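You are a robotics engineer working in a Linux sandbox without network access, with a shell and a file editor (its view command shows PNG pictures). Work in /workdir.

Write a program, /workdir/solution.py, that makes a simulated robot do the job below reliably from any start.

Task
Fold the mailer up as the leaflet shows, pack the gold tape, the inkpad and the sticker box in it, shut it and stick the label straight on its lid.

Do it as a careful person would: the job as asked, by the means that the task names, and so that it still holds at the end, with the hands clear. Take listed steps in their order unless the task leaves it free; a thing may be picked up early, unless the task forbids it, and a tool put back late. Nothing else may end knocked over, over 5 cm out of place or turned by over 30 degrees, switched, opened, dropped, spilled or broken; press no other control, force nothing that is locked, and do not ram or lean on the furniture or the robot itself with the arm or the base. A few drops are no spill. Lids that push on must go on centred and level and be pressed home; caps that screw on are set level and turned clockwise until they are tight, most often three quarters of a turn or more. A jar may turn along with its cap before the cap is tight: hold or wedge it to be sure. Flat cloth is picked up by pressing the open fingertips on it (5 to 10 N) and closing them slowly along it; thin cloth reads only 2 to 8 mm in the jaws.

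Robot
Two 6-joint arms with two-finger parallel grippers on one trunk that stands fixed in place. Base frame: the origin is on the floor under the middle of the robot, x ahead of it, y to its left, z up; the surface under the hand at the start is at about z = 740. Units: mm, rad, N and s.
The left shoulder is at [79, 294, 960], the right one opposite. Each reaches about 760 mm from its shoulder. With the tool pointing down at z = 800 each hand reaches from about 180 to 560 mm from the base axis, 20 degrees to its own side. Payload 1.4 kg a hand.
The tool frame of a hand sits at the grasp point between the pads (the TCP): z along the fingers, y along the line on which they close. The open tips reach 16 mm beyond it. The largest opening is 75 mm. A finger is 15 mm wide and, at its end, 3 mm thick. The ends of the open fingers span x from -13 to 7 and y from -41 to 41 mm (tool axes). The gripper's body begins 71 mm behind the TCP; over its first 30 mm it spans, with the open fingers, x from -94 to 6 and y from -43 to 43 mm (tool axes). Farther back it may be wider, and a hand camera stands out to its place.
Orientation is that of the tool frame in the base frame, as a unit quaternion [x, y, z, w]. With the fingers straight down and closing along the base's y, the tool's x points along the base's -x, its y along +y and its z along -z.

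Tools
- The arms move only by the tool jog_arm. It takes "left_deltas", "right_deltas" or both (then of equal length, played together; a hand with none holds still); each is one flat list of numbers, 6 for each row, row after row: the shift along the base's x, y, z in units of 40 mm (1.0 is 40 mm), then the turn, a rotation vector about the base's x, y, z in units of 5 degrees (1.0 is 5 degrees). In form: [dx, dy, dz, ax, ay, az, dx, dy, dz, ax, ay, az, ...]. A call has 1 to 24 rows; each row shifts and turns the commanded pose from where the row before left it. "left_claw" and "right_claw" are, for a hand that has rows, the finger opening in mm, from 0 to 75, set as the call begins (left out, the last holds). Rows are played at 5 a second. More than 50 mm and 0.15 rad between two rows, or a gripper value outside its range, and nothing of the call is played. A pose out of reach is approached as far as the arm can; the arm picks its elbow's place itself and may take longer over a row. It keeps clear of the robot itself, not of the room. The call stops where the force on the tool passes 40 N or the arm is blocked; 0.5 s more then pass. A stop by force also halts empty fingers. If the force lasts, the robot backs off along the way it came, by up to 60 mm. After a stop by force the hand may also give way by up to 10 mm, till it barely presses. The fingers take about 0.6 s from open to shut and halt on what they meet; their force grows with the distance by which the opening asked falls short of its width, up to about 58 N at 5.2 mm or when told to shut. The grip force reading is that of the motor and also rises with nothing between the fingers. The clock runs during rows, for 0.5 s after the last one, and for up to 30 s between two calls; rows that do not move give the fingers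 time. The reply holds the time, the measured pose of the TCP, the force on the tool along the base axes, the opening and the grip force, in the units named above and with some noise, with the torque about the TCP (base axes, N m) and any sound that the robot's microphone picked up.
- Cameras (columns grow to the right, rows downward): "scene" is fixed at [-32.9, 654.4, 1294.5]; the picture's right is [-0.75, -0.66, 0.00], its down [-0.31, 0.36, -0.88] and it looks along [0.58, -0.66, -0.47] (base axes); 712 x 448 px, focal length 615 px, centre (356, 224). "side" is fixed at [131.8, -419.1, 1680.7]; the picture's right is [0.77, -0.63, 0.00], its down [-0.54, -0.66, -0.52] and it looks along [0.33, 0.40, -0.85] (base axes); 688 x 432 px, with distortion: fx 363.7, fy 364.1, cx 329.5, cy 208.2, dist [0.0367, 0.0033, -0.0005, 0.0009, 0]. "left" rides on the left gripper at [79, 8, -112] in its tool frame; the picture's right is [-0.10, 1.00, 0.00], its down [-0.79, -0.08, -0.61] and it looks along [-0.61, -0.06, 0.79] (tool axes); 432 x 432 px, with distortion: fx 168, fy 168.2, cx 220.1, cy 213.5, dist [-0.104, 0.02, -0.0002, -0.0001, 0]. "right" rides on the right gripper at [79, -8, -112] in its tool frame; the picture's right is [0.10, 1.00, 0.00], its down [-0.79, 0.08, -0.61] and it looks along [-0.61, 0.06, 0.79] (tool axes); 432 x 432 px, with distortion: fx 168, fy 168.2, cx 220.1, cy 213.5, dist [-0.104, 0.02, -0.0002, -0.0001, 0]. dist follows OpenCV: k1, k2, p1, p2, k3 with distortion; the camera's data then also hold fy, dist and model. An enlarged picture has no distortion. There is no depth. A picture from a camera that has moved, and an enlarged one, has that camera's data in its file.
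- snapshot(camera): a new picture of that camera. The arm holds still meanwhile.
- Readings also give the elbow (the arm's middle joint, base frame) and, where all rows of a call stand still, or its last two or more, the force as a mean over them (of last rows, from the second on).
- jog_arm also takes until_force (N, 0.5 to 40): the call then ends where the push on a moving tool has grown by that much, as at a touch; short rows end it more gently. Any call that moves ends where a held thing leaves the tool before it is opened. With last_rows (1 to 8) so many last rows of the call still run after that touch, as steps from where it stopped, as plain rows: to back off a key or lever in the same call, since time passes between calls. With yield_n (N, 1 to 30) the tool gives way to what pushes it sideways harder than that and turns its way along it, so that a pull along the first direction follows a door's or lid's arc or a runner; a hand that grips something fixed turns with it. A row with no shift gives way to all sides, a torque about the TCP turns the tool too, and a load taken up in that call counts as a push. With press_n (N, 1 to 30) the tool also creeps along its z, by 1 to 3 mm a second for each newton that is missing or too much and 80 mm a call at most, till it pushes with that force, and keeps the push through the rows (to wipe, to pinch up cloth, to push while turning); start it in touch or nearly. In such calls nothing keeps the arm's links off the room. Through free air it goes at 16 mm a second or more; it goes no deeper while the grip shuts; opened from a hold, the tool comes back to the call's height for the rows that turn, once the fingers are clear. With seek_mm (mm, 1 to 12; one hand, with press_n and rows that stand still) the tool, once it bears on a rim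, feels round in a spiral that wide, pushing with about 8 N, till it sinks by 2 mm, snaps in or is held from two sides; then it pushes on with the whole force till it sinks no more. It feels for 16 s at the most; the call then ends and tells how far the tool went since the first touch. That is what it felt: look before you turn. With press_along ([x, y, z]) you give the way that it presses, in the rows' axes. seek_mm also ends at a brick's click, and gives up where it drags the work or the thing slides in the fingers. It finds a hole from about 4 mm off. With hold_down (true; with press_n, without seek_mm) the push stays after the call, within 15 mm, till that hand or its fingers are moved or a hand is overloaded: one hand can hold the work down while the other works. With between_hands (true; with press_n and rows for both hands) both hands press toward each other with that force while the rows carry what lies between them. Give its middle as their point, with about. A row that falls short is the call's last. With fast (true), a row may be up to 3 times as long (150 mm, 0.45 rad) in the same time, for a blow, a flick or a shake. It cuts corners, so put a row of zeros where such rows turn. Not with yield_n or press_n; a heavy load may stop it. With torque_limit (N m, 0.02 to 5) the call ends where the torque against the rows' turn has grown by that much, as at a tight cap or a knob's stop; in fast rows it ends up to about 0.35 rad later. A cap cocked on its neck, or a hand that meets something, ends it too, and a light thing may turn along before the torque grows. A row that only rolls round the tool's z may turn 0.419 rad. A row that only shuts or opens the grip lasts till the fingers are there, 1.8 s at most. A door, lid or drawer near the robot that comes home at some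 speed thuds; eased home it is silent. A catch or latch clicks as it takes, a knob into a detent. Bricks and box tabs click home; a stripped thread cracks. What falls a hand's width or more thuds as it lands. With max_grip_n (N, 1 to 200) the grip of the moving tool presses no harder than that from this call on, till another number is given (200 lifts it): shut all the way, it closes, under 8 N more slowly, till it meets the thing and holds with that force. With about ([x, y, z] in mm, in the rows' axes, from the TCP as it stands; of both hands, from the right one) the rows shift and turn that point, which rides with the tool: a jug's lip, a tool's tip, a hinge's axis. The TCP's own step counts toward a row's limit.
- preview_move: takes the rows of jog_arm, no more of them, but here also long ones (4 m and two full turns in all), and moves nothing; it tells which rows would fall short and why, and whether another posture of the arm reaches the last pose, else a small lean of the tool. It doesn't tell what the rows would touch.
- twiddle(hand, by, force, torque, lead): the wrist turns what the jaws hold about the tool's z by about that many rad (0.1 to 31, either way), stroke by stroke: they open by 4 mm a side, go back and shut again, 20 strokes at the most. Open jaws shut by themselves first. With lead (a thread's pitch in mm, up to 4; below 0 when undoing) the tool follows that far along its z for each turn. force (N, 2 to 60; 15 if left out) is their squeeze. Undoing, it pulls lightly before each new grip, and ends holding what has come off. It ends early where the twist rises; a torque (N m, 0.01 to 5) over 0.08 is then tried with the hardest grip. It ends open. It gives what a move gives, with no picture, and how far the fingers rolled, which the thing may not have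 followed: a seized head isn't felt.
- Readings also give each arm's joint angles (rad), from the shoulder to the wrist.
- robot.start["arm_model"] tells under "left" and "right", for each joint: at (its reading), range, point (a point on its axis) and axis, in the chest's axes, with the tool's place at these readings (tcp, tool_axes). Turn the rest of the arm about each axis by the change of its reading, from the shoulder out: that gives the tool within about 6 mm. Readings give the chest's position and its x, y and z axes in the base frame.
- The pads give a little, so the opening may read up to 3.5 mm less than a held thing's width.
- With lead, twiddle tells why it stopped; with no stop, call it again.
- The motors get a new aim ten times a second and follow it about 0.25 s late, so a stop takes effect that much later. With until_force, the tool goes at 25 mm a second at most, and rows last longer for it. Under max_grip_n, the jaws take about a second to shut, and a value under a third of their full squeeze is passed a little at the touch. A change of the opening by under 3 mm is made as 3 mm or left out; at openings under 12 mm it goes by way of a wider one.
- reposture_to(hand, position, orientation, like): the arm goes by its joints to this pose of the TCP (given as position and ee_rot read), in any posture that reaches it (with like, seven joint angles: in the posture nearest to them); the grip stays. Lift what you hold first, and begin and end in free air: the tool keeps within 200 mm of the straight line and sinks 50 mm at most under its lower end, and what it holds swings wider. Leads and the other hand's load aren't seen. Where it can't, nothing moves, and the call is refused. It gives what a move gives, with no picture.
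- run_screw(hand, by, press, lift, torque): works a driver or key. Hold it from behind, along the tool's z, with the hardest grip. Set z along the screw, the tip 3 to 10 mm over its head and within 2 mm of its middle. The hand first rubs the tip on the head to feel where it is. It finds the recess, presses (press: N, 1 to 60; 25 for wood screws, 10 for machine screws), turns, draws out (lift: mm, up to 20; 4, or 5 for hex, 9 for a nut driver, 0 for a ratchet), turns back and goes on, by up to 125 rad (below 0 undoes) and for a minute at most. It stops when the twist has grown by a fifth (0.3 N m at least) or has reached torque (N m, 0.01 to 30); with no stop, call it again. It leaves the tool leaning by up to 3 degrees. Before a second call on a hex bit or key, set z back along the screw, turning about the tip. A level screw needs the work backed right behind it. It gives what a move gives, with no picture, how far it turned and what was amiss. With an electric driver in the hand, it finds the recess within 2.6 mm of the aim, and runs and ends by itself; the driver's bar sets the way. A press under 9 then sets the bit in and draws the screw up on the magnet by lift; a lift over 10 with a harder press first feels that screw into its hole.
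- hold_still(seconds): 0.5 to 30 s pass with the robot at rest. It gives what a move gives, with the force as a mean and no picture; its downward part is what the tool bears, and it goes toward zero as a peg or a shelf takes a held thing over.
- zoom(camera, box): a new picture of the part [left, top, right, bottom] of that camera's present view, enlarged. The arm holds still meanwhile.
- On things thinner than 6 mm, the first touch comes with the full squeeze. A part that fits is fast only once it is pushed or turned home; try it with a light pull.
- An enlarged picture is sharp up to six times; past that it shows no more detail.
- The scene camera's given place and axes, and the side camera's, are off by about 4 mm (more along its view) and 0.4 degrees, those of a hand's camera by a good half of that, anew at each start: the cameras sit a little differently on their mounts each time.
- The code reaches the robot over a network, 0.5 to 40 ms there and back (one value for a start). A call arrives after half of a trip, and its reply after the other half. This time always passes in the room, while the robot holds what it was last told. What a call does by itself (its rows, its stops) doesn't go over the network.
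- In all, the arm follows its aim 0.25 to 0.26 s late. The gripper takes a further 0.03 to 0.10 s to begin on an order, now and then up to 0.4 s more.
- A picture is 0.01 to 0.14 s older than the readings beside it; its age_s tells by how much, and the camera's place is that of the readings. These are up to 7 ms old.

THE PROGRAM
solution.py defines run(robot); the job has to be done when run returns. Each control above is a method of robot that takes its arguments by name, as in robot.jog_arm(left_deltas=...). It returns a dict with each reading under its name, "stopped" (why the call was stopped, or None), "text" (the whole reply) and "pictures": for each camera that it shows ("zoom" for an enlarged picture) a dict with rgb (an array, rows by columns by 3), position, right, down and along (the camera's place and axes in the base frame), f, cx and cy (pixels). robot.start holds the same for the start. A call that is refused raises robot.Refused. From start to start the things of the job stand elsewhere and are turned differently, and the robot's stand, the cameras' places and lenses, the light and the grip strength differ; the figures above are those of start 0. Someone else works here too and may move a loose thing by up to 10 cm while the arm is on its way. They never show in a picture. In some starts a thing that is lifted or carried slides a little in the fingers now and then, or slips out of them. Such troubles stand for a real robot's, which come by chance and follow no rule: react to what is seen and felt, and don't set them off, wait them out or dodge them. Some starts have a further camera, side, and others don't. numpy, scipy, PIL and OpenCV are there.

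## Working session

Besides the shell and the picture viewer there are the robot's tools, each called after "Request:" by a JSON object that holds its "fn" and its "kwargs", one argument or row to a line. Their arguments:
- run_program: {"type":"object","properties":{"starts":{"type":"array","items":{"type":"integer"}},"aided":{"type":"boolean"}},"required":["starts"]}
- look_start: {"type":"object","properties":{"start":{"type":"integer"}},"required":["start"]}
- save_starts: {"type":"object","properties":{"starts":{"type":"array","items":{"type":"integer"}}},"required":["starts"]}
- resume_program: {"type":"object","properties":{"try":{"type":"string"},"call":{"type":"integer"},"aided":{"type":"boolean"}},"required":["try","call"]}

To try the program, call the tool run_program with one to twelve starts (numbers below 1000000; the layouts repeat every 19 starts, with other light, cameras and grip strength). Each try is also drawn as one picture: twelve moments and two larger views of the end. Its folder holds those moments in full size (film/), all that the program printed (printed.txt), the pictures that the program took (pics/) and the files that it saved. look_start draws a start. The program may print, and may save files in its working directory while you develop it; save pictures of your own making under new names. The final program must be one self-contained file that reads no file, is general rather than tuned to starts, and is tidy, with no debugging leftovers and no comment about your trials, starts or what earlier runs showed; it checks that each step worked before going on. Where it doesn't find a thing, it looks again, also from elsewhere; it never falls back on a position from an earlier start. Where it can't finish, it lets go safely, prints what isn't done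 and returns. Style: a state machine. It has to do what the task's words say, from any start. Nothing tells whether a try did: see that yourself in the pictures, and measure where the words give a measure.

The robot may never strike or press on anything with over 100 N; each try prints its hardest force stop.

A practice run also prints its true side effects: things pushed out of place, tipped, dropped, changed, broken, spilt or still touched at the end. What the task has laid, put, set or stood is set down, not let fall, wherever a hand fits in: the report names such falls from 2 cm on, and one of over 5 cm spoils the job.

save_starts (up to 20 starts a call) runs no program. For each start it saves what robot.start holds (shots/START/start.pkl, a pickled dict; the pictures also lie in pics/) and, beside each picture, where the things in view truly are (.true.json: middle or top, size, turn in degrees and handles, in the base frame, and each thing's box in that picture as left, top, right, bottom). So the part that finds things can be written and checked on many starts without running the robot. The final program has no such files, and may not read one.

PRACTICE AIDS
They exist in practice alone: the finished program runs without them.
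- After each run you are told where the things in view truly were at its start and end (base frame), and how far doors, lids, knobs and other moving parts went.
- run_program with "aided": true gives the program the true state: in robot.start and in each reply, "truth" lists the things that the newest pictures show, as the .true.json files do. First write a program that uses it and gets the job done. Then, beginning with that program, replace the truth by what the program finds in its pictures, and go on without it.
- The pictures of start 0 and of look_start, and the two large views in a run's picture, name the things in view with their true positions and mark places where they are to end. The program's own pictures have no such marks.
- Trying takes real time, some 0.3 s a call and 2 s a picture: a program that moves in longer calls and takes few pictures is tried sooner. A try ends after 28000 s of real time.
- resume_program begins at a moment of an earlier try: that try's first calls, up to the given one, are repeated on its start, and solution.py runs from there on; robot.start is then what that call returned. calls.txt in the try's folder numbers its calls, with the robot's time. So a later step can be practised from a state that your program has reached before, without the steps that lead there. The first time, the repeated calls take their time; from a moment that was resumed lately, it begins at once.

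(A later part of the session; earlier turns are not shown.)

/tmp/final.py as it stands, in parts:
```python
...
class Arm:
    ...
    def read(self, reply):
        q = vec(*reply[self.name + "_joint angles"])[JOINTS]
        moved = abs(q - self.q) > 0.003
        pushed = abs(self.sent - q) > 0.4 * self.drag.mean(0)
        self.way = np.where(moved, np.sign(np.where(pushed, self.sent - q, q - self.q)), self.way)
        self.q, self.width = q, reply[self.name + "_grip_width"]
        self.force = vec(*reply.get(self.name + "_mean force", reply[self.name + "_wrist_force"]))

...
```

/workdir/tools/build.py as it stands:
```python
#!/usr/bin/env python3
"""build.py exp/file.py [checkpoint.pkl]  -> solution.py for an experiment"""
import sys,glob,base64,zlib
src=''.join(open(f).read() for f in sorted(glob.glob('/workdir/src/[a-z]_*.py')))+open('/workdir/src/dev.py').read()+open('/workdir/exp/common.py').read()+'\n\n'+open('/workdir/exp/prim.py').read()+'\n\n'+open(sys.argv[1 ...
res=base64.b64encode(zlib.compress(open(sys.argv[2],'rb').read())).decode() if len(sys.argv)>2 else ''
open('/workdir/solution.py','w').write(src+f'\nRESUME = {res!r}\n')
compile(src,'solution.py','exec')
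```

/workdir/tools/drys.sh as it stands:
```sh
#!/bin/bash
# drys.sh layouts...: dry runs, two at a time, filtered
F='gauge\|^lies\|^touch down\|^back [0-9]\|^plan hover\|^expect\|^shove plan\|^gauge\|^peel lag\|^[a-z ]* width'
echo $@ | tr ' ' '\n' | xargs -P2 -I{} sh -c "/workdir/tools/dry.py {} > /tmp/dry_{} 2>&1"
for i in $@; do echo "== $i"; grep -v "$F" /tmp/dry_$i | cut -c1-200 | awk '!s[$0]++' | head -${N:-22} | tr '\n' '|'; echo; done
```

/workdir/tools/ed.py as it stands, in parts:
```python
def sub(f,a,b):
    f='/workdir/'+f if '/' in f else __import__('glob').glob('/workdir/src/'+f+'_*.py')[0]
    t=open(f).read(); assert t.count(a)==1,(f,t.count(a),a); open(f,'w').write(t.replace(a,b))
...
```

```bash
cd /workdir; cat src/f_skill.py src/h_job.py
```

```text
# ---------------------------------------------------------------- handling the card

FLAT_ON_BOARD = ("board", "floor", "back", "lid", "left outer", "right outer")
LIMIT = 140                     # degrees to which a crease can be bent


def pointing(yaw=0, lean=(0, 0)):
    """Tool axes: straight down, turned by yaw, then leant so that the wrist goes toward x and y. In degrees."""
    return turn(vec(-lean[1], lean[0], 0) * DEG) @ turn(Z * yaw * DEG) @ DOWN


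class Hands:
    """The ways in which the hands hold, lift and bend the card."""

    def __init__(self, robot):
        self.robot, self.belief = robot, Belief()
        self.rig = Rig(robot, self.belief)
        self.left, self.right = self.rig.arms
        self.mailer = Mailer(self.belief, BOARD_TOP)
        self.room = Room(self.rig, self.mailer)
        self.fixed = {name: View(self.rig, name, picture) for name, picture in robot.start["pictures"].items()}
        self.failures, self.fruitless = Counter(), []           # how often each state has gone wrong; shoves that did nothing
        self.latched, self.order, self.packed = [], [], {}      # finished sides; the goods in turn; their places in the box
        self.holder = self.lean = self.corner = None            # how the front wall, one of the goods and the label are held
        self.way_back = []                                      # keys that put back what is carried

    def pose(self, arm, point, yaw=0, back=0, out=0, tip=(0, 0, 0), pitch=0):
        """The hand frame that puts a spot of the fingers at a point of the mailer's frame.

        All is given as for the left hand and mirrored for the right one."""
        flip = vec(1, arm.side, 1)
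        axes = turn(pitch * DEG * Y) @ pointing(arm.side * yaw, (-back, arm.side * out))
        return self.mailer.frame @ frame(flip * point, axes) @ frame(-flip * tip)

    def spot(self, arm, name, angles, x, y, z=CARD / 2):
        """Where in the mailer's frame a spot of a panel is at some angles, as for the left hand."""
        flip = vec(1, arm.side, 1)
        return flip * carry(panel_frames(np.eye(4), {**self.mailer.angles(), **angles})[name], flip * [x, y, z])

    def toward(self, arm, way):
        return self.mailer.frame[:3, :3] @ (vec(1, arm.side, 1) * way)

    def view(self, camera, box=None):
        reply = self.robot.snapshot(camera=camera) if box is None else self.robot.zoom(camera=camera, box=[float(b) for b in box])
        return View(self.rig, camera, next(iter(reply["pictures"].values())))

    def close_up(self, camera, point, radius):
        """An enlarged picture of a place."""
        whole = self.fixed[camera]
        whole.take_up()
        half = min(whole.focal[0] * radius / np.linalg.norm(point - whole.eye) / whole.size[0], 0.5) * whole.size
        middle = np.clip(whole.project(point), half, whole.size - half)
        return self.view(camera, np.r_[middle - half, middle + half])

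    def look(self, *arms, slid=1.0, scene=True):
        """Updates the mailer, which may have slid so far, from the cameras of some hands and from the scene camera."""
        views = [self.close_up("scene", carry(self.mailer.frame, [30, 0, 60]), 290)] if scene else []
        views += [self.view(arm.name) for arm in arms]
        self.before(views)  #DEV
        share = self.mailer.track(views, slid)
        self.report(views, share)  #DEV
        return share

    def follow(self, plan, keys, speed=50, rest=0, **options):
        for width, group in groupby(keys, lambda key: key.width):
            self.rig.glide(plan.arm, [(key.frame, key.push) for key in group], speed, width, rest, **options)
        self.W(plan.arm, 1)  #DEV

    def reach(self, plan):
        try:
            self.room.travel(plan.arm, plan.keys[0].frame, plan.keys[0].width)
        except Trouble:
            log('second way:', trace())  #DEV
            self.room.travel(plan.arm, plan.keys[0].frame, plan.keys[0].width, extra=15 * plan.arm.adrift)

    def touch_down(self, plan, key):
        """Lowers the fingertips till something holds them up. Gives how far below a key that takes."""
        low = 0
        for _ in range(4):
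            self.follow(plan, [key._replace(frame=shifted(key.frame, -low * Z))], 25, 1)
            sunk = (key.frame - plan.arm.hand())[2, 3]
            if sunk < low - 1:
                break
            low = max(sunk, low) + 2
        if low: log('touch down', round(low, 1))  #DEV
        return low

    def approach(self, plan_for, *watchers):
        """Goes to where a plan begins and looks, and plans anew till the mailer has stayed in its place."""
        plan = plan_for()
        for _ in range(3):
            before = self.mailer.frame
            self.reach(plan)
            self.look(plan.arm, *watchers, slid=3)
            plan = plan_for()
            if gap(before, self.mailer.frame)[0] < 15:
                break
        self.reach(plan)
        return plan

    def let_go(self, arm):
        if arm.push.any():
            self.rig.press(arm, np.zeros(3), rows=2)
            self.rig.withdraw(arm, 12, 8)

    def stand_by(self, arm):
        """Takes a hand aside, to where its camera sees the mailer."""
        def keys_for(x, y, z, yaw):
            return [Key(self.pose(arm, vec(x, y, z), yaw, 0, 5), arm.claw)]

        self.let_go(arm)
        options = around((-50, 40, 2, 2), (200, 30, 1, 2), (140, 30, 1, 1), (-25, 20, 2, 1))
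        self.reach(self.room.choose(arm, keys_for, options, others=self.room.other(arm), enough=20))

    def plan_hold(self, works, width, force, options):
        """Presses the card on the board with the hand that some pieces of work leave free."""
        arm = self.rig.other(works[0].arm)
        states = [key.angles for work in works for key in work.keys[::-2] if key.angles]

        def keys_for(x, y, yaw, tilt):
            t = self.pose(arm, vec(x, y, CARD + 6 * abs(np.sin(tilt * DEG))), yaw) @ frame(axes=turn(-tilt * DEG * Y))
            return [Key(shifted(t @ frame(-12 * Z), 14 * Z), width), Key(t, width, -force * Z)] + [
                Key(t, width, angles=angles) for angles in states]

        plan = self.room.choose(arm, keys_for, options, FLAT_ON_BOARD, sum((work.shapes for work in works), []))
        return plan._replace(merit=min(work.merit for work in (plan, *works)))

    def hold(self, plan):
        arm, key = plan.arm, plan.keys[1]
        self.reach(plan)
        self.rig.move(arm, shifted(key.frame, 4 * Z), speed=80)
        self.rig.settle(arm, within=2.5, tries=2)
        self.rig.move(arm, shifted(key.frame, -1.5 * Z), speed=20)
        self.rig.press(arm, key.push)
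        self.W(arm, 1)  #DEV

    def plan_flick(self, arm, lean=17):
        """Raises the blank's front edge off the board with the pad of one finger, turning it round the back crease."""
        width, pivot, radius, squeeze, upto = 30, vec(51.5, 50, 0), 153.8, 5, 45

        def keys_for(lean, tilt):
            def key(beyond, height, angle=0, push=np.zeros(3)):
                t = self.pose(arm, pivot - (radius + beyond) * turn(angle * DEG * Y) @ X + height * Z, -90, lean, tilt)
                t = t @ frame(np.sign(t[:3, 1] @ self.toward(arm, X)) * width / 2 * Y)
                return Key(shifted(t, 6 * abs(t[2, 0]) * Z), width, self.toward(arm, push), {"floor": angle})

            keys = [key(4.5, 7), key(3.5, -1.5), key(-2, -1.5, 0, vec(1.5, 0, -2)), key(-2, -1.5, 0, vec(squeeze, 0, -4))]
            for a in np.r_[vec(3, 8, 13) / radius / DEG, np.linspace(20 / radius / DEG, upto, 4)]:
                keys.append(key(-2, 0, a, turn(a * DEG * Y) @ [squeeze * (1 - a / 170), 0, min(0.06 * radius * a * DEG, 1.6)]))
            return keys + [key(44, 0, upto)._replace(angles=None)]

        return self.room.choose(arm, keys_for, around((lean, 3, lean // 6, 1), (0, 4, 1, 1)), ("board", "front"))

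    def flick(self, arm):
        """A first small lift leaves the edge a little off the board, so that the pad then gets a sure hold."""
        for attempt in range(5):
            plan = self.plan_flick(arm, 17 if attempt % 2 else 11)
            keys = plan.keys
            self.reach(plan)
            self.rig.settle(arm, within=1.2, tries=3)
            self.follow(plan, keys[1:2], 20)
            self.follow(plan, keys[2:4] + keys[3:4], 15)
            for key in keys[4:-1] if attempt else keys[4:6]:
                self.follow(plan, [key], 40 if attempt else 15, 1)
                if gap(arm.hand(), arm.goal())[0] > 9:
                    break
            else:
                if attempt:
                    self.S("flicked", arm)  #DEV
                    return self.follow(plan, keys[-1:], 100, 1)
            self.rig.move(arm, shifted(arm.goal(), 3 * Z - 2 * keys[3].push * [1, 1, 0]), push=np.zeros(3))
        raise Trouble("the card's edge slips off the finger")

    def against(self, t, width, name, angles):
        """Shifts a hand frame till its fingers just touch the outer face of a panel. Also gives the spot touched."""
        panel = panel_frames(self.mailer.frame, {**self.mailer.angles(), **angles})[name]
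        shifts, spots = [], []
        for k, (part, planes, corners) in enumerate(Arm.solids(inverse(panel) @ t, width)):
            if k in FINGERTIPS and (width < 10 or part[2, 1] < 0):
                planes = planes @ inverse(part)
                rate = planes[:, 2] + 1e-9
                reach = (CLOUDS[name] @ planes[:, :3].T + planes[:, 3]) / rate
                leave = np.where(rate < 0, reach, np.inf).min(1)
                enter = np.where(rate > 0, reach, -np.inf).max(1)
                tips = carry(part, corners[corners[:, 2] == 0])
                shifts += [*enter[enter < leave], *-tips[:, 2]]
                spots += [*CLOUDS[name][enter < leave], *tips]
        return shifted(t, min(shifts) * panel[:3, 2]), spots[np.argmin(shifts)]

    def plan_bend(self, arm, hinge, spot, moment, stances, others=(), touch=()):
        """A sweep of the closed fingers that bends a crease to its limit, pushing at a spot of its panel's outer face."""
        start, spot, crease = self.mailer.angle(hinge), vec(spot[0], arm.side * spot[1], 0), PANELS[hinge]

        def keys_for(*option):
            keys = []
            for angle in np.linspace(start, LIMIT, int((LIMIT - start) / 18) + 2):
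                panel = panel_frames(self.mailer.frame, {**self.mailer.angles(), hinge: angle})[hinge]
                stance = [np.interp(angle, np.linspace(0, LIMIT, len(row)), row) for row in zip(*stances)]
                t = frame(carry(panel, spot), self.pose(arm, spot, *vec(*stance) + option)[:3, :3])
                t, touched = self.against(t, 0, hinge, {hinge: angle})
                lever = max(np.linalg.norm(cross(crease.axis, touched - crease.pivot)), 12)
                inward = unit(cross(panel[:3, :3] @ crease.axis, panel[:3, 2]))
                push = (panel[:3, 2] + 0.25 * inward) * moment / lever * min(1, (angle - start) / (9 + 0.55 * start))
                keys.append(Key(t, 0, push, {hinge: angle}))
                if angle == start:
                    keys.insert(0, Key(shifted(t, -10 * panel[:3, 2]), 0, angles={hinge: angle}))
            return keys

        return self.room.choose(arm, keys_for, around((0, 12, 2, 2), (0, 5, 2, 2), (0, 6, 2, 2)), (hinge, *touch), others, 4)

    def swung(self, hinge, a, b):
        """The angle from one hand frame to another round a crease, in degrees."""
        panel, local = PANELS[hinge], inverse(self.mailer.frames()[hinge])
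        a, b = (cross(panel.axis, carry(local, t[:3, 3]) - panel.pivot) for t in (a, b))
        return np.arctan2(cross(a, b) @ panel.axis, a @ b) / DEG

    def drive(self, plan, keys, most, speed=35):
        """Goes through keys that push, and pushes harder, up to a limit, wherever the hand stays behind."""
        gain = 1
        for key in keys:
            force = np.linalg.norm(key.push)
            for _ in range(6):
                gain = min(gain, most / force)
                self.follow(plan, [key._replace(push=gain * key.push)], speed, 1)
                behind = (key.frame - plan.arm.hand())[:3, 3] @ key.push / force
                if self.LOUD > 1: self.S("%s F %.1f behind %.0f" % (vec(*key.angles.values()).round(), gain * force, behind), plan.arm)  #DEV
                if behind < 3 or gain >= most / force:
                    break
                gain += min(0.25 * behind / force, 0.5)
            gain -= min(0.1 * max(-behind - 3, 0) / force, 0.2)

    def bend(self, plan, hinge, aim, most, seconds=8):
        """Sweeps a panel over to an angle, holds it there for the crease to take a set, and eases it back. Gives the force used."""
        arm, keys = plan.arm, plan.keys
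        self.follow(plan, keys[1:2], 35)
        self.drive(plan, keys[2:], most)
        push = arm.push
        for force in np.linspace(np.linalg.norm(push), most, 7)[1:]:
            if LIMIT + self.swung(hinge, keys[-1].frame, arm.hand()) > aim:
                self.rig.press(arm, push, 1)
                break
            self.rig.press(arm, force * unit(push), 1, 2)
            if self.LOUD: self.W(arm, 1); self.S("F %.1f reached %.0f" % (force, LIMIT + self.swung(hinge, keys[-1].frame, arm.hand())), arm)  #DEV
        self.rig.hear(self.robot.hold_still(seconds=seconds))
        reached, force = LIMIT + self.swung(hinge, keys[-1].frame, arm.hand()), np.linalg.norm(arm.push)
        self.S("bent %.0f F %.1f" % (reached, np.linalg.norm(arm.push)), arm)  #DEV
        back = [key._replace(push=key.push * np.clip((key.angles[hinge] - 85) / 60, 0, 1))
                for key in keys[::-1] if key.angles[hinge] > 52]
        self.follow(plan, back, 90)
        self.mailer.expect(hinge, 0.63 * (min(reached, 160) - 9), 5)
        return force


# ---------------------------------------------------------------- the job

HOLD = 12                       # N with which the mailer is held down by its front wall


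def strip_of(arm):
    return [arm.name + " " + part for part in ("outer", "top", "inner")]


def ears_of(arm):
    return [arm.name + " " + part for part in ("front ear", "back ear")]


class Folding(Bench):
    """The steps that make a box of the blank."""

    @staticmethod
    def check_grip(arm):
        if arm.width < 1:
            raise Trouble("the card is not in the jaws")

    def check_angle(self, name, least):
        if self.mailer.angle(name) < least:
            raise Trouble("the crease of the %s stays at %.0f degrees" % (name, self.mailer.angle(name)))

    def front_key(self, arm, y, out, angle, tilt=0, push=(0, 0, 0), width=CARD):
        """The hand astride the front wall, with the wall and the floor at some angles."""
        angles = {"front": angle, "floor": tilt}
        t = self.pose(arm, self.spot(arm, "front", angles, -83, y), -90, 0, out, pitch=angle + tilt - 90)
        return Key(t, width, self.toward(arm, push), angles)

    def plan_hoist(self, arm, tilt, steps=7):
        """Takes the front wall's raised edge and lifts the floor by it, as nearly upright as the arms' reach allows."""
< truncated lines 289-423 >
...4))) for up, push in ((20, 0), (0, 0), (0, 16))]

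        options = around((50, 8, 2, 3), (-70, 20, 2, 2), (15, 5, 2, 3))
        return self.room.choose(arm, keys_for, options, ("back", "lid"), self.room.other(arm))

    def set_front(self):
        """Overbends the front wall, so that it stays upright."""
        arm, other = self.rig.arms
        self.gauge_front(arm, other)
        plan = self.approach(lambda: self.plan_front(arm))
        self.hold(self.hold_for_front(plan))
        self.look(arm, scene=False)
        plan = self.plan_front(arm)
        self.reach(plan)
        force = self.bend(plan, "front", 146, 18)
        self.rig.withdraw(arm, 40)
        for hand in self.rig.arms:
            self.mailer.expect(hand.name + " front ear", -12, 8)
        self.look(arm, slid=3)
        if not self.gauge_front(arm) and force < 4:
            raise Trouble("the finger has missed the front wall")
        self.check_angle("front", 73)

    def set_back(self):
        """Overbends the back wall, so that it stays upright."""
        arm, other = self.rig.arms
        plan = self.plan_back(arm)
        self.reach(plan)
        self.let_go(other)
        self.hold(self.hold_for_back(plan))
        self.follow(plan, plan.keys[1:6], 70, 1)
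        self.follow(plan, plan.keys[6:7], 45, 2)
        self.let_go(other)
        self.mailer.expect("back", 92, 4)
        self.stand_by(other)
        self.follow(plan, plan.keys[7:], 70, 1)
        self.mailer.expect("back", 135, 5)
        self.mailer.expect("lid", 8, 4)
        self.look(other, slid=6)
        over = self.plan_overbend(other)
        self.reach(over)
        self.follow(over, over.keys[1:2], 30)
        self.rig.press(other, over.keys[2].push, rows=6)
        self.robot.hold_still(seconds=7)
        self.S('overbent', other)  #DEV
        self.stand_by(other)
        self.follow(plan, [key._replace(push=0.5 * key.push) for key in plan.keys[-2:6:-1]], 50)
        self.rig.grip(arm, 75, 6)
        self.rig.withdraw(arm, 70)
        for name, angle, spread in (("back", 86, 6), ("lid", 0, 4), ("left back ear", -10, 10), ("right back ear", -10, 10)):
            self.mailer.expect(name, angle, spread)
        self.look(other, arm, slid=10)
        self.check_angle("back", 74)

    def place_for(self, plan_works, yaw=0):
        """A place of the mailer that suits some pieces of work, and the space that they take up there."""
        places = around((405, 25, 4, 3), (20, 30, 5, 7), (yaw, 12, 1, 1))
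        between = [(cost + 1, place + (0, 15, 0)) for cost, place in places]
        place = self.room.best_place(plan_works, sorted(places + between, key=lambda option: option[0]))
        with self.mailer.supposing({"place": place}):
            return place, sum((work.shapes for work in plan_works()), [])

    def plan_grip(self, arm, place, others):
        """A grip on the front wall that can be taken here and kept at another place, where its keys lie."""
        angle, held = self.mailer.angle("front"), 91 if self.latched else 87

        def keys_for(y, out):
            key = self.front_key(arm, y, out, angle, width=36)
            keys = [key._replace(frame=key.frame @ frame(-45 * Z)), key, key._replace(width=0),
                    self.front_key(arm, y, out, held, 0, (0, 0, -HOLD), 0)]
            if len(self.latched) < 2:                           # tipping the floor lets a finger get under a side strip
                keys.append(self.front_key(arm, y, out, held - 8, 8 if self.latched else 11, (0, 0, 1), 0))
            return keys

        options = [(cost, option) for cost, option in around((50, 8, 2, 2), (25, 5, 3, 4))
                   if self.room.spare(arm, keys_for(*option)[:2], ("front",))[0] > -3]
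        with self.mailer.supposing({"place": place}):
            return self.room.choose(arm, keys_for, options, ("front",), others, enough=5)

    def grip_front(self, arm, place, others=()):
        """Grips the front wall, slides the mailer to a place and holds it down there, clear of some other shapes."""
        if others and merit_of(self.plan_grip, arm, place, others) < -2:    # no one grip suits both places
            self.slide(arm, place)
            self.look(arm, slid=4)
        now, plan = self.mailer.frame, self.plan_grip(arm, place, others)
        with self.mailer.supposing({"place": place}):
            keys = [key._replace(frame=now @ inverse(self.mailer.frame) @ key.frame) for key in plan.keys[:3]]
        self.reach(plan._replace(keys=keys))
        self.follow(plan, keys[1:2], 60)
        self.follow(plan, keys[2:], 60, 3)
        self.check_grip(arm)
        self.follow(plan, plan.keys[2:3], 50)
        self.follow(plan, [plan.keys[3]._replace(push=-2 * Z)], 15)
        self.rig.press(arm, plan.keys[3].push)
        self.belief.reset("place", place, [2, 2, 1])
        self.mailer.expect("front", min(plan.keys[3].angles["front"], 90), 2)
        return plan

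    def slide(self, arm, place):
        self.grip_front(arm, place)
        self.ungrip(arm)

    def ungrip(self, arm, width=36, away=55):
        if arm.push.any():
            self.rig.press(arm, np.zeros(3), rows=2)
        self.rig.grip(arm, width)
        self.rig.withdraw(arm, away)

    def plan_ear(self, arm, which):
        name = "%s %s ear" % (arm.name, which)
        if which == "front":
            return self.plan_bend(arm, name, (-75, 119), 55, [(-5, 3, 31), (52, 5, 32), (58, 4, 31)])
        return self.plan_bend(arm, name, (74, 120), 55, [(21, 3, 36), (50, 12, 35), (72, 17, 34), (60, 30, 39)])

    def fold_ear(self, arm, which, force):
        plan = self.plan_ear(arm, which)
        self.reach(plan)
        self.bend(plan, "%s %s ear" % (arm.name, which), 115 + 5 * force, force)
        self.rig.withdraw(arm, 45)

    def side_key(self, arm, x, back, y, z, width, out=0, push=(0, 0, 0), angles=(90, 90, 90)):
        """The hand at a side wall, its jaws closing across that."""
        t = self.pose(arm, vec(x, y, z), 0, 0, out) @ frame(axes=turn(-back * DEG * Y))
        return Key(t, width, self.toward(arm, push), dict(zip(strip_of(arm), angles)))

    def plan_sweep(self, arm):
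        """Gets under a side strip and sweeps it up and over the ears."""
        strip = strip_of(arm)

        def keys_for(x, first, back):
            keys = [self.side_key(arm, x, first, y, z, 0, 44, angles=(a, 0, 0)) for y, z, a in ((214, 16, 0), (208, 4, 0), (186, 4, 6))]
            for a, b, out, width in ((15, 0, 44, 0), (30, 0, 41, 0), (50, 0, 34, 0), (70, 0, 25, 0), (90, 0, 17, 0),
                                     (91, 22, 14, 28), (91, 46, 14, 56), (91, 70, 17, 56), (91, 92, 20, 56)):
                angles = dict(zip(strip, (a, b, 0)))
                _, y, z = self.spot(arm, strip[2], angles, x, 176, 0)
                way = min(a + 1.3 * b, 175) * DEG
                key = self.side_key(arm, x, np.interp(a, (15, 90), (first, back)), y, z, width, out,
                                    (2.3 if b else 1.3) * vec(0, -np.sin(way), np.cos(way)), (a, b, 0))
                keys.append(key._replace(frame=self.against(key.frame, 0, strip[2], angles)[0] @ frame(arm.side * width / 2 * Y)))
            return keys + [self.side_key(arm, x, back, 74, 44, 40, 19, (0, -0.5, -2.5), (90, 80, 20)),
                           self.side_key(arm, x, back, 82, 40, 22, 12, (0, 0, -4), (90, 80, 45))]

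        return self.room.choose(arm, keys_for, around((-14, 6, 2, 1), (12, 7, 1, 2), (24, 4, 2, 3)), ("board", *strip, *ears_of(arm)), enough=5)

    def plan_latch(self, arm):
        """Pushes the inner wall down with the open fingers, pinches it home and rocks its tab into the slot."""
        def keys_for(x, back):
            keys = [self.side_key(arm, x, back, *rest) for rest in (
                (82, 41, 22, 12, (0, 0, -4), (90, 88, 35)), (83, 30, 22, 5, (0, 0, -4), (90, 90, 55)),
                (80, 12, 30, 0, (0, 0, -1), (90, 90, 62)), (87.6, 13, 0))]
            corner = carry(self.mailer.frame, [0, arm.side * 90, 52])
            return keys + [keys[-1]._replace(frame=about(corner, self.toward(arm, X) * arm.side * rock * DEG) @ keys[-1].frame,
                                             push=-10 * Z) for rock in (0, 10, 21)]

        return self.room.choose(arm, keys_for, around((-14, 6, 2, 1), (24, 4, 2, 3)),
                                ("board", "floor", *strip_of(arm), *ears_of(arm)), enough=3)

    def seat(self, arm):
        """Presses on top of a side wall, so that its tab goes all the way in."""
        def keys_for(x, out, back):
            return [Key(self.pose(arm, vec(x, 87, z), -90, back, out), 24, -push * Z) for z, push in ((68, 0), (55, 1), (52, 16))]

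        plan = self.room.choose(arm, keys_for, around((-8, 6, 2, 1), (0, 5, 1, 2), (0, 4, 0, 2)), (*strip_of(arm), *ears_of(arm)),
                                self.room.other(arm), enough=5)
        self.reach(plan)
        self.rig.settle(arm, within=1.5, tries=2)
        self.follow(plan, plan.keys[1:2], 25)
        self.follow(plan, plan.keys[2:], 4, 5)
        self.S('seated', arm)  #DEV
        self.let_go(arm)

    def gauge(self, names, point, arms, radius=75):
        """Measures the angles of some panels in enlarged pictures of a point of the mailer. Tells whether all were seen."""
        views, seen = [self.close_up(arm.name, carry(self.mailer.frame, point), radius) for arm in arms], True
        self.before(views)  #DEV
        for name in names:
            angle, merit = self.mailer.gauge(views, name, -44 if "ear" in name else 0, 124)
            if merit > 0.06:
                self.mailer.expect(name, angle, 3)
            else:
                seen = False
            log('#%d gauge' % self.robot.n, name, angle, '%.2f' % merit, 'true', truth_of(sum(self.robot.truths[-4:], []))[1].get(name))  #DEV
        return seen

    def fold_ears(self, arm):
        """With the other hand holding the front wall, bends both ears of one side in."""
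        def plan_works():
            with self.mailer.supposing(dict.fromkeys(ears_of(arm), 88)):
                works = [self.plan_sweep(arm), self.plan_latch(arm)._replace(shapes=[])]
            return works + [self.plan_ear(arm, "back"), self.plan_ear(arm, "front")]

        other = self.rig.other(arm)
        self.stand_by(arm)
        self.look(arm, scene=False)
        self.gauge(ears_of(arm), [0, arm.side * 100, 35], [arm], 100)
        self.holder = self.grip_front(other, *self.place_for(plan_works))
        self.reach(self.plan_ear(arm, "back"))
        self.look(arm, other, slid=4)
        for force in (5, 6.5, 8):
            slack = [which for which in ("back", "front") if self.mailer.angle("%s %s ear" % (arm.name, which)) < 78]
            if not slack:
                break
            for which in slack:
                self.fold_ear(arm, which, force)
            self.belief.loosen("back", 8)
            self.look(arm, other, slid=5)
            if not self.gauge(ears_of(arm), [0, arm.side * 95, 35], [arm]):
                raise Trouble("an ear is not where it should be")
        for name in ears_of(arm):
            self.check_angle(name, 70)
        if not self.latched:                                    # bending its ear has pushed the back wall outward
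            plan = self.plan_back(arm, 100, 0)
            self.reach(plan)
            self.follow(plan, plan.keys[1:6], 70, 3)
            self.S('righted', arm)  #DEV
            self.follow(plan, plan.keys[3:4], 30)
            self.rig.withdraw(arm, 60)
            self.mailer.expect("back", 86, 4)

    def roll(self, arm):
        """Raises a side wall and rolls its inner wall over the ears."""
        other, holder = self.rig.other(arm), self.holder
        plan = self.plan_sweep(arm)
        self.reach(plan)
        self.follow(holder, holder.keys[4:], 30, 1)
        self.follow(plan, plan.keys[1:3], 30)
        self.S('under', arm)  #DEV
        self.follow(holder, [holder.keys[3]._replace(push=0 * Z)], 30)
        self.rig.press(other, -HOLD * Z)
        self.mailer.expect(arm.name + " outer", 5, 3)
        self.look(other, slid=4)
        plan = self.plan_sweep(arm)
        self.follow(plan, plan.keys[3:8], 50)
        self.follow(plan, plan.keys[8:12], 35, 1)
        self.S('astride', arm)  #DEV
        self.follow(plan, plan.keys[12:13], 20, 1)
        self.S('D', arm)  #DEV
        self.follow(plan, plan.keys[13:], 20, 12)
        self.S('E', arm)  #DEV
        for name, angle, spread in zip(strip_of(arm), (89, 92 if self.latched else 70, 40), (3, 8, 14)):
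            self.mailer.expect(name, angle, spread)
        for name in ears_of(arm):
            self.mailer.expect(name, 90, 0.5)
        self.ungrip(other)
        self.look(other, slid=6)
        log('back %.0f front %.0f' % (self.mailer.angle("back"), self.mailer.angle("front")))  #DEV
        if self.latched or self.mailer.angle("back") > 80:
            self.stand_by(other)
        else:
            prop = self.plan_back(other, 97, 0)
            self.reach(prop)
            self.follow(prop, prop.keys[1:6], 70)
            self.follow(prop, prop.keys[6:7], 45, 2)
            self.mailer.expect("back", 90, 3)
            self.belief.loosen("lid", 2)
            self.look(arm, slid=4)

    def latch(self, arm):
        """Locks the tab of a rolled side wall in its slot."""
        other = self.rig.other(arm)
        plan, clicks = self.plan_latch(arm), self.rig.clicks
        self.follow(plan, plan.keys[:2], 20, 8)
        self.S('forked', arm)  #DEV
        if gap(arm.hand(), arm.goal())[0] > 14:
            raise Trouble("the inner wall does not go down")
        for attempt in range(3):
            self.follow(plan, [plan.keys[2]._replace(frame=plan.keys[2 + bool(attempt)].frame)], 30, max_grip_n=200)
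            self.follow(plan, plan.keys[3:4], 20, 3)
            self.S('pinched', arm)  #DEV
            self.follow(plan, plan.keys[4:], 35, 2, max_grip_n=22 + 6 * attempt)
            self.S('rocked', arm)  #DEV
            self.rig.press(arm, np.zeros(3), rest=1)
            if self.rig.clicks > clicks:
                break
        self.rig.grip(arm, 50, max_grip_n=200)
        self.rig.move(arm, arm.goal() @ frame(-10 * Z), shifted(plan.keys[3].frame @ frame(-55 * Z), 10 * Z), speed=70)
        for name, angle in zip((*strip_of(arm), "front", "back"), (89.5, 88, 92, 88, 88)):
            self.mailer.expect(name, angle, 1.5)
        self.look(arm, slid=5)
        self.seat(arm)
        if not other.claw:
            self.ungrip(other, 60, 60)
        self.stand_by(arm)
        self.look(arm, other, slid=10)
        if self.rig.clicks == clicks:
            raise Trouble("the tab has not clicked")
        self.latched.append(arm.name)
        for name in (*strip_of(arm), *ears_of(arm)):
            self.mailer.lock(name, 89.5)
        for name in ("front", "back"):
            self.mailer.lock(name, 89)
```

```bash
cd /workdir; python - <<'EOF'
exec(open('/workdir/tools/ed.py').read())
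sub('f','self.holder = self.lean = self.corner = None            #','self.holder = self.stance = self.corner = None          #')
EOF
cat exp/e1.py exp/e2.py; cat tools/final.py; tools/build.py exp/e1.py; N=60 timeout 560 tools/drys.sh 13 5 | grep -o "plan [^|]*\|TROUBLE[^|]*\|dry done[^|]*" | cut -c1-200
```

```text
def experiment(s, rig, L, R):
    s.work()
def experiment(s, rig, L, R):
    s.room.blocks['trunk'].margin = 16
    s.work("fetch goods")
#!/usr/bin/env python3
"""final.py [out] -> the stripped program"""
import glob,sys
src=''.join(open(f).read() for f in sorted(glob.glob('/workdir/src/[a-z]_*.py')))
src=''.join(l for l in src.splitlines(True) if not l.rstrip().endswith('#DEV'))
compile(src,'solution.py','exec');open(sys.argv[1] if sys.argv[1:] else '/workdir/solution.py','w').write(src)
plan plan_pick l [] 0
plan plan_grip r [(-13.0, ('other arm', 3), [50.0, 25.0])] (-6.0, ('other arm', 3), [58.0, 25.0])
dry done 890 s; cpu 83
plan plan_grip r [66,25] room -1 other arm 1
dry done 857 s; cpu 99
```

Request:
{"fn": "run_program", "kwargs": {
  "starts": [89,81,84,94,85,76,78,79,82,88,90,93],
  "aided": true
}}

```text
start 89: the program ran to its end; ended at 1212 s after 700 calls; force stops 0; side effects: none; picture: runs/099_start89/film.png
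truly, at the start (base frame, mm): mailer middle [470.0, 29.0, 753.0], turned -89.0 degrees; gold tape middle [732.0, 160.0, 758.0], turned 5.0 degrees; mailer inside top [474.0, 29.0, 755.0], turned -89.0 degrees; inkpad middle [580.0, 321.0, 760.0], turned 25.0 degrees; sticker box middle [504.0, 361.0, 760.0], turned -125.0 degrees; label middle [578.0, -259.0, 827.0], turned -89.0 degrees; mailer left front ear middle [393.0, 138.0, 753.0], turned to -0.0 degrees (shut 90.0, open 0.0); mailer right front ear middle [396.0, -82.0, 753.0], turned to -0.0 degrees (shut 90.0, open 0.0); mailer front wall middle [393.0, 28.0, 753.0], turned to 0.0 degrees (shut 90.0, open 0.0); mailer left wall top middle [468.0, 174.0, 753.0], turned to -0.0 degrees (shut 90.0, open 0.0); mailer left outer wall middle [468.0, 146.0, 753.0], turned to 0.0 degrees (shut 90.0, open 0.0); mailer left inner wall middle [468.0, 202.0, 753.0], turned to -0.0 degrees (shut 90.0, open 0.0); mailer right outer wall middle [472.0, -87.0, 753.0], turned to 0.0 degrees (shut 90.0, open 0.0); mailer right wall top middle [472.0, -116.0, 753.0], turned to -0.0 degrees (shut 90.0, open 0.0); mailer right inner wall middle [472.0, -144.0, 753.0], turned to -0.0 degrees (shut 90.0, open 0.0); mailer left back ear middle [544.0, 140.0, 753.0], turned to 0.0 degrees (shut 90.0, open 0.0)
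truly, at the end (base frame, mm): mailer middle [457.0, 20.0, 753.0], turned -94.0 degrees; gold tape middle [455.0, -33.0, 763.0], turned -75.0 degrees; mailer inside top [461.0, 20.0, 755.0], turned -94.0 degrees; inkpad middle [456.0, 9.0, 763.0], turned -94.0 degrees; sticker box middle [458.0, 51.0, 763.0], turned 176.0 degrees; label middle [459.0, 22.0, 804.0], turned -94.0 degrees; mailer left wall top middle [464.0, 108.0, 804.0], turned to 90.5 degrees (shut 90.0, open 0.0); mailer right wall top middle [451.0, -67.0, 804.0], turned to 91.6 degrees (shut 90.0, open 0.0); mailer left front ear middle [434.0, 110.0, 778.0], turned to 89.4 degrees (shut 90.0, open 0.0); mailer left outer wall middle [464.0, 111.0, 779.0], turned to 89.4 degrees (shut 90.0, open 0.0); mailer right front ear middle [422.0, -65.0, 778.0], turned to 89.4 degrees (shut 90.0, open 0.0); mailer right outer wall middle [451.0, -71.0, 779.0], turned to 89.4 degrees (shut 90.0, open 0.0); mailer left inner wall middle [463.0, 104.0, 780.0], turned to 88.7 degrees (shut 90.0, open 0.0); mailer left lid wing middle [463.0, 100.0, 784.0], turned to 89.6 degrees (shut 90.0, open 0.0); mailer right inner wall middle [451.0, -63.0, 780.0], turned to 87.6 degrees (shut 90.0, open 0.0); mailer right lid wing middle [452.0, -59.0, 784.0], turned to 89.9 degrees (shut 90.0, open 0.0)
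truly, parts that move: mailer left front ear turns from 90 (shut) to 0 (open) degrees: -0 at the start, -11.8 to 150.4 on the way, 89.4 at the end; mailer right front ear turns from 90 (shut) to 0 (open) degrees: -0 at the start, -11.8 to 150.5 on the way, 89.4 at the end; mailer front wall turns from 90 (shut) to 0 (open) degrees: 0 at the start, 0 to 140.3 on the way, 89.3 at the end; mailer left wall top turns from 90 (shut) to 0 (open) degrees: -0 at the start, -0 to 99.1 on the way, 90.5 at the end; mailer left outer wall turns from 90 (shut) to 0 (open) degrees: 0 at the start, 0 to 90.5 on the way, 89.4 at the end; mailer left inner wall turns from 90 (shut) to 0 (open) degrees: -0 at the start, -0 to 109.6 on the way, 88.7 at the end; mailer right outer wall turns from 90 (shut) to 0 (open) degrees: 0 at the start, -0.1 to 90.5 on the way, 89.4 at the end; mailer right wall top turns from 90 (shut) to 0 (open) degrees: -0 at the start, -0 to 99.3 on the way, 91.6 at the end
back wall: the crease of the back stays at 31 degrees

start 81: the program ran to its end; ended at 1308 s after 702 calls; force stops 0; side effects: none; picture: runs/099_start81/film.png
truly, at the start (base frame, mm): mailer middle [455.0, 77.0, 753.0], turned -89.0 degrees; gold tape middle [689.0, 394.0, 760.0], turned -66.0 degrees; mailer inside top [459.0, 77.0, 755.0], turned -89.0 degrees; inkpad middle [517.0, 362.0, 760.0], turned -119.0 degrees; sticker box middle [715.0, 229.0, 759.0], turned -28.0 degrees; label middle [563.0, -212.0, 827.0], turned -89.0 degrees; mailer right front ear middle [381.0, -34.0, 753.0], turned to -0.0 degrees (shut 90.0, open 0.0); mailer left front ear middle [379.0, 185.0, 753.0], turned to -0.0 degrees (shut 90.0, open 0.0); mailer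 front wall middle [379.0, 76.0, 753.0], turned to 0.0 degrees (shut 90.0, open 0.0); mailer right outer wall middle [457.0, -40.0, 753.0], turned to 0.0 degrees (shut 90.0, open 0.0); mailer right wall top middle [457.0, -69.0, 753.0], turned to -0.0 degrees (shut 90.0, open 0.0); mailer left inner wall middle [453.0, 250.0, 753.0], turned to -0.0 degrees (shut 90.0, open 0.0); mailer right inner wall middle [458.0, -97.0, 753.0], turned to -0.0 degrees (shut 90.0, open 0.0); mailer left wall top middle [454.0, 222.0, 753.0], turned to -0.0 degrees (shut 90.0, open 0.0); mailer left outer wall middle [454.0, 193.0, 753.0], turned to 0.0 degrees (shut 90.0, open 0.0); mailer left back ear middle [530.0, 187.0, 753.0], turned to 0.0 degrees (shut 90.0, open 0.0)
truly, at the end (base frame, mm): mailer middle [434.0, 50.0, 753.0], turned -92.0 degrees; gold tape middle [439.0, 2.0, 763.0], turned -150.0 degrees; mailer inside top [438.0, 49.0, 755.0], turned -92.0 degrees; inkpad middle [437.0, 94.0, 763.0], turned 179.0 degrees; sticker box middle [436.0, 50.0, 763.0], turned -92.0 degrees; label middle [436.0, 52.0, 804.0], turned -92.0 degrees; mailer left wall top middle [437.0, 137.0, 804.0], turned to 94.6 degrees (shut 90.0, open 0.0); mailer right wall top middle [432.0, -38.0, 804.0], turned to 90.7 degrees (shut 90.0, open 0.0); mailer left front ear middle [407.0, 138.0, 778.0], turned to 89.4 degrees (shut 90.0, open 0.0); mailer left outer wall middle [437.0, 141.0, 779.0], turned to 89.5 degrees (shut 90.0, open 0.0); mailer right front ear middle [402.0, -37.0, 778.0], turned to 89.4 degrees (shut 90.0, open 0.0); mailer right outer wall middle [432.0, -41.0, 779.0], turned to 89.4 degrees (shut 90.0, open 0.0); mailer left lid wing middle [437.0, 129.0,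 784.0], turned to 89.8 degrees (shut 90.0, open 0.0); mailer left inner wall middle [437.0, 133.0, 779.0], turned to 84.6 degrees (shut 90.0, open 0.0); mailer right lid wing middle [433.0, -30.0, 784.0], turned to 88.7 degrees (shut 90.0, open 0.0); mailer right inner wall middle [432.0, -34.0, 780.0], turned to 88.5 degrees (shut 90.0, open 0.0)
truly, parts that move: mailer right front ear turns from 90 (shut) to 0 (open) degrees: -0 at the start, -12.4 to 149.2 on the way, 89.4 at the end; mailer left front ear turns from 90 (shut) to 0 (open) degrees: -0 at the start, -12.4 to 149.8 on the way, 89.4 at the end; mailer front wall turns from 90 (shut) to 0 (open) degrees: 0 at the start, 0 to 140.5 on the way, 89.3 at the end; mailer right outer wall turns from 90 (shut) to 0 (open) degrees: 0 at the start, 0 to 90.5 on the way, 89.4 at the end; mailer right wall top turns from 90 (shut) to 0 (open) degrees: -0 at the start, -0 to 100 on the way, 90.7 at the end; mailer left inner wall turns from 90 (shut) to 0 (open) degrees: -0 at the start, -0 to 110.9 on the way, 84.6 at the end; mailer right inner wall turns from 90 (shut) to 0 (open) degrees: -0 at the start, -0 to 108.3 on the way, 88.5 at the end; mailer left wall top turns from 90 (shut) to 0 (open) degrees: -0 at the start, -0 to 98.4 on the way, 94.6 at the end
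right wing: the card is not in the jaws
right wing: the right hand has no room for this

start 84: the program ran to its end; ended at 1085 s after 569 calls; force stops 0; side effects: none; picture: runs/099_start84/film.png
truly, at the start (base frame, mm): mailer middle [315.0, 128.0, 753.0], turned -90.0 degrees; gold tape middle [540.0, 477.0, 760.0], turned 146.0 degrees; mailer inside top [319.0, 128.0, 755.0], turned -90.0 degrees; inkpad middle [412.0, 494.0, 760.0], turned -84.0 degrees; sticker box middle [542.0, 312.0, 760.0], turned -161.0 degrees; label middle [420.0, -161.0, 827.0], turned -90.0 degrees; mailer right wall top middle [315.0, -17.0, 753.0], turned to -0.0 degrees (shut 90.0, open 0.0); mailer right front ear middle [240.0, 18.0, 753.0], turned to -0.0 degrees (shut 90.0, open 0.0); mailer right outer wall middle [315.0, 12.0, 753.0], turned to 0.0 degrees (shut 90.0, open 0.0); mailer right inner wall middle [315.0, -45.0, 753.0], turned to -0.0 degrees (shut 90.0, open 0.0); mailer left front ear middle [238.0, 238.0, 753.0], turned to -0.0 degrees (shut 90.0, open 0.0); mailer left inner wall middle [314.0, 302.0, 753.0], turned to -0.0 degrees (shut 90.0, open 0.0); mailer left wall top middle [314.0, 274.0, 753.0], turned to -0.0 degrees (shut 90.0, open 0.0); mailer left outer wall middle [314.0, 245.0, 753.0], turned to 0.0 degrees (shut 90.0, open 0.0); mailer right back ear middle [391.0, 19.0, 753.0], turned to 0.0 degrees (shut 90.0, open 0.0); mailer front wall middle [238.0, 128.0, 753.0], turned to 0.0 degrees (shut 90.0, open 0.0)
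truly, at the end (base frame, mm): mailer middle [405.0, 19.0, 753.0], turned -78.0 degrees; gold tape middle [413.0, -24.0, 763.0], turned 67.0 degrees; mailer inside top [409.0, 20.0, 755.0], turned -78.0 degrees; inkpad middle [405.0, 16.0, 763.0], turned -167.0 degrees; sticker box middle [392.0, 61.0, 763.0], turned 102.0 degrees; label middle [420.0, -161.0, 827.0], turned -90.0 degrees; label feeder middle [475.0, -161.0, 789.0], turned -90.0 degrees; mailer left lid wing middle [435.0, 125.0, 855.0], turned to 1.3 degrees (shut 90.0, open 0.0); mailer right lid wing middle [476.0, -66.0, 855.0], turned to 0.1 degrees (shut 90.0, open 0.0); mailer left wall top middle [386.0, 105.0, 804.0], turned to 92.4 degrees (shut 90.0, open 0.0); mailer right wall top middle [423.0, -67.0, 805.0], turned to 88.4 degrees (shut 90.0, open 0.0); mailer left front ear middle [358.0, 99.0, 777.0], turned to 89.4 degrees (shut 90.0, open 0.0); mailer right front ear middle [395.0, -73.0, 777.0], turned to 89.4 degrees (shut 90.0, open 0.0); mailer left outer wall middle [386.0, 108.0, 779.0], turned to 89.5 degrees (shut 90.0, open 0.0); mailer right outer wall middle [424.0, -70.0, 779.0], turned to 89.4 degrees (shut 90.0, open 0.0); mailer left inner wall middle [387.0, 101.0, 780.0], turned to 86.8 degrees (shut 90.0, open 0.0)
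truly, parts that move: mailer right wall top turns from 90 (shut) to 0 (open) degrees: -0 at the start, -1.1 to 99.5 on the way, 88.4 at the end; mailer right front ear turns from 90 (shut) to 0 (open) degrees: -0 at the start, -17.4 to 146.2 on the way, 89.4 at the end; mailer right outer wall turns from 90 (shut) to 0 (open) degrees: 0 at the start, -1.1 to 90.5 on the way, 89.4 at the end; mailer right inner wall turns from 90 (shut) to 0 (open) degrees: -0 at the start, -1 to 111.1 on the way, 90.8 at the end; mailer left front ear turns from 90 (shut) to 0 (open) degrees: -0 at the start, -17.4 to 148.4 on the way, 89.4 at the end; mailer left inner wall turns from 90 (shut) to 0 (open) degrees: -0 at the start, -0 to 109.7 on the way, 86.8 at the end; mailer left wall top turns from 90 (shut) to 0 (open) degrees: -0 at the start, -0 to 96.5 on the way, 92.4 at the end; mailer left outer wall turns from 90 (shut) to 0 (open) degrees: 0 at the start, 0 to 90.5 on the way, 89.5 at the end
left wing: the right hand has no room for this
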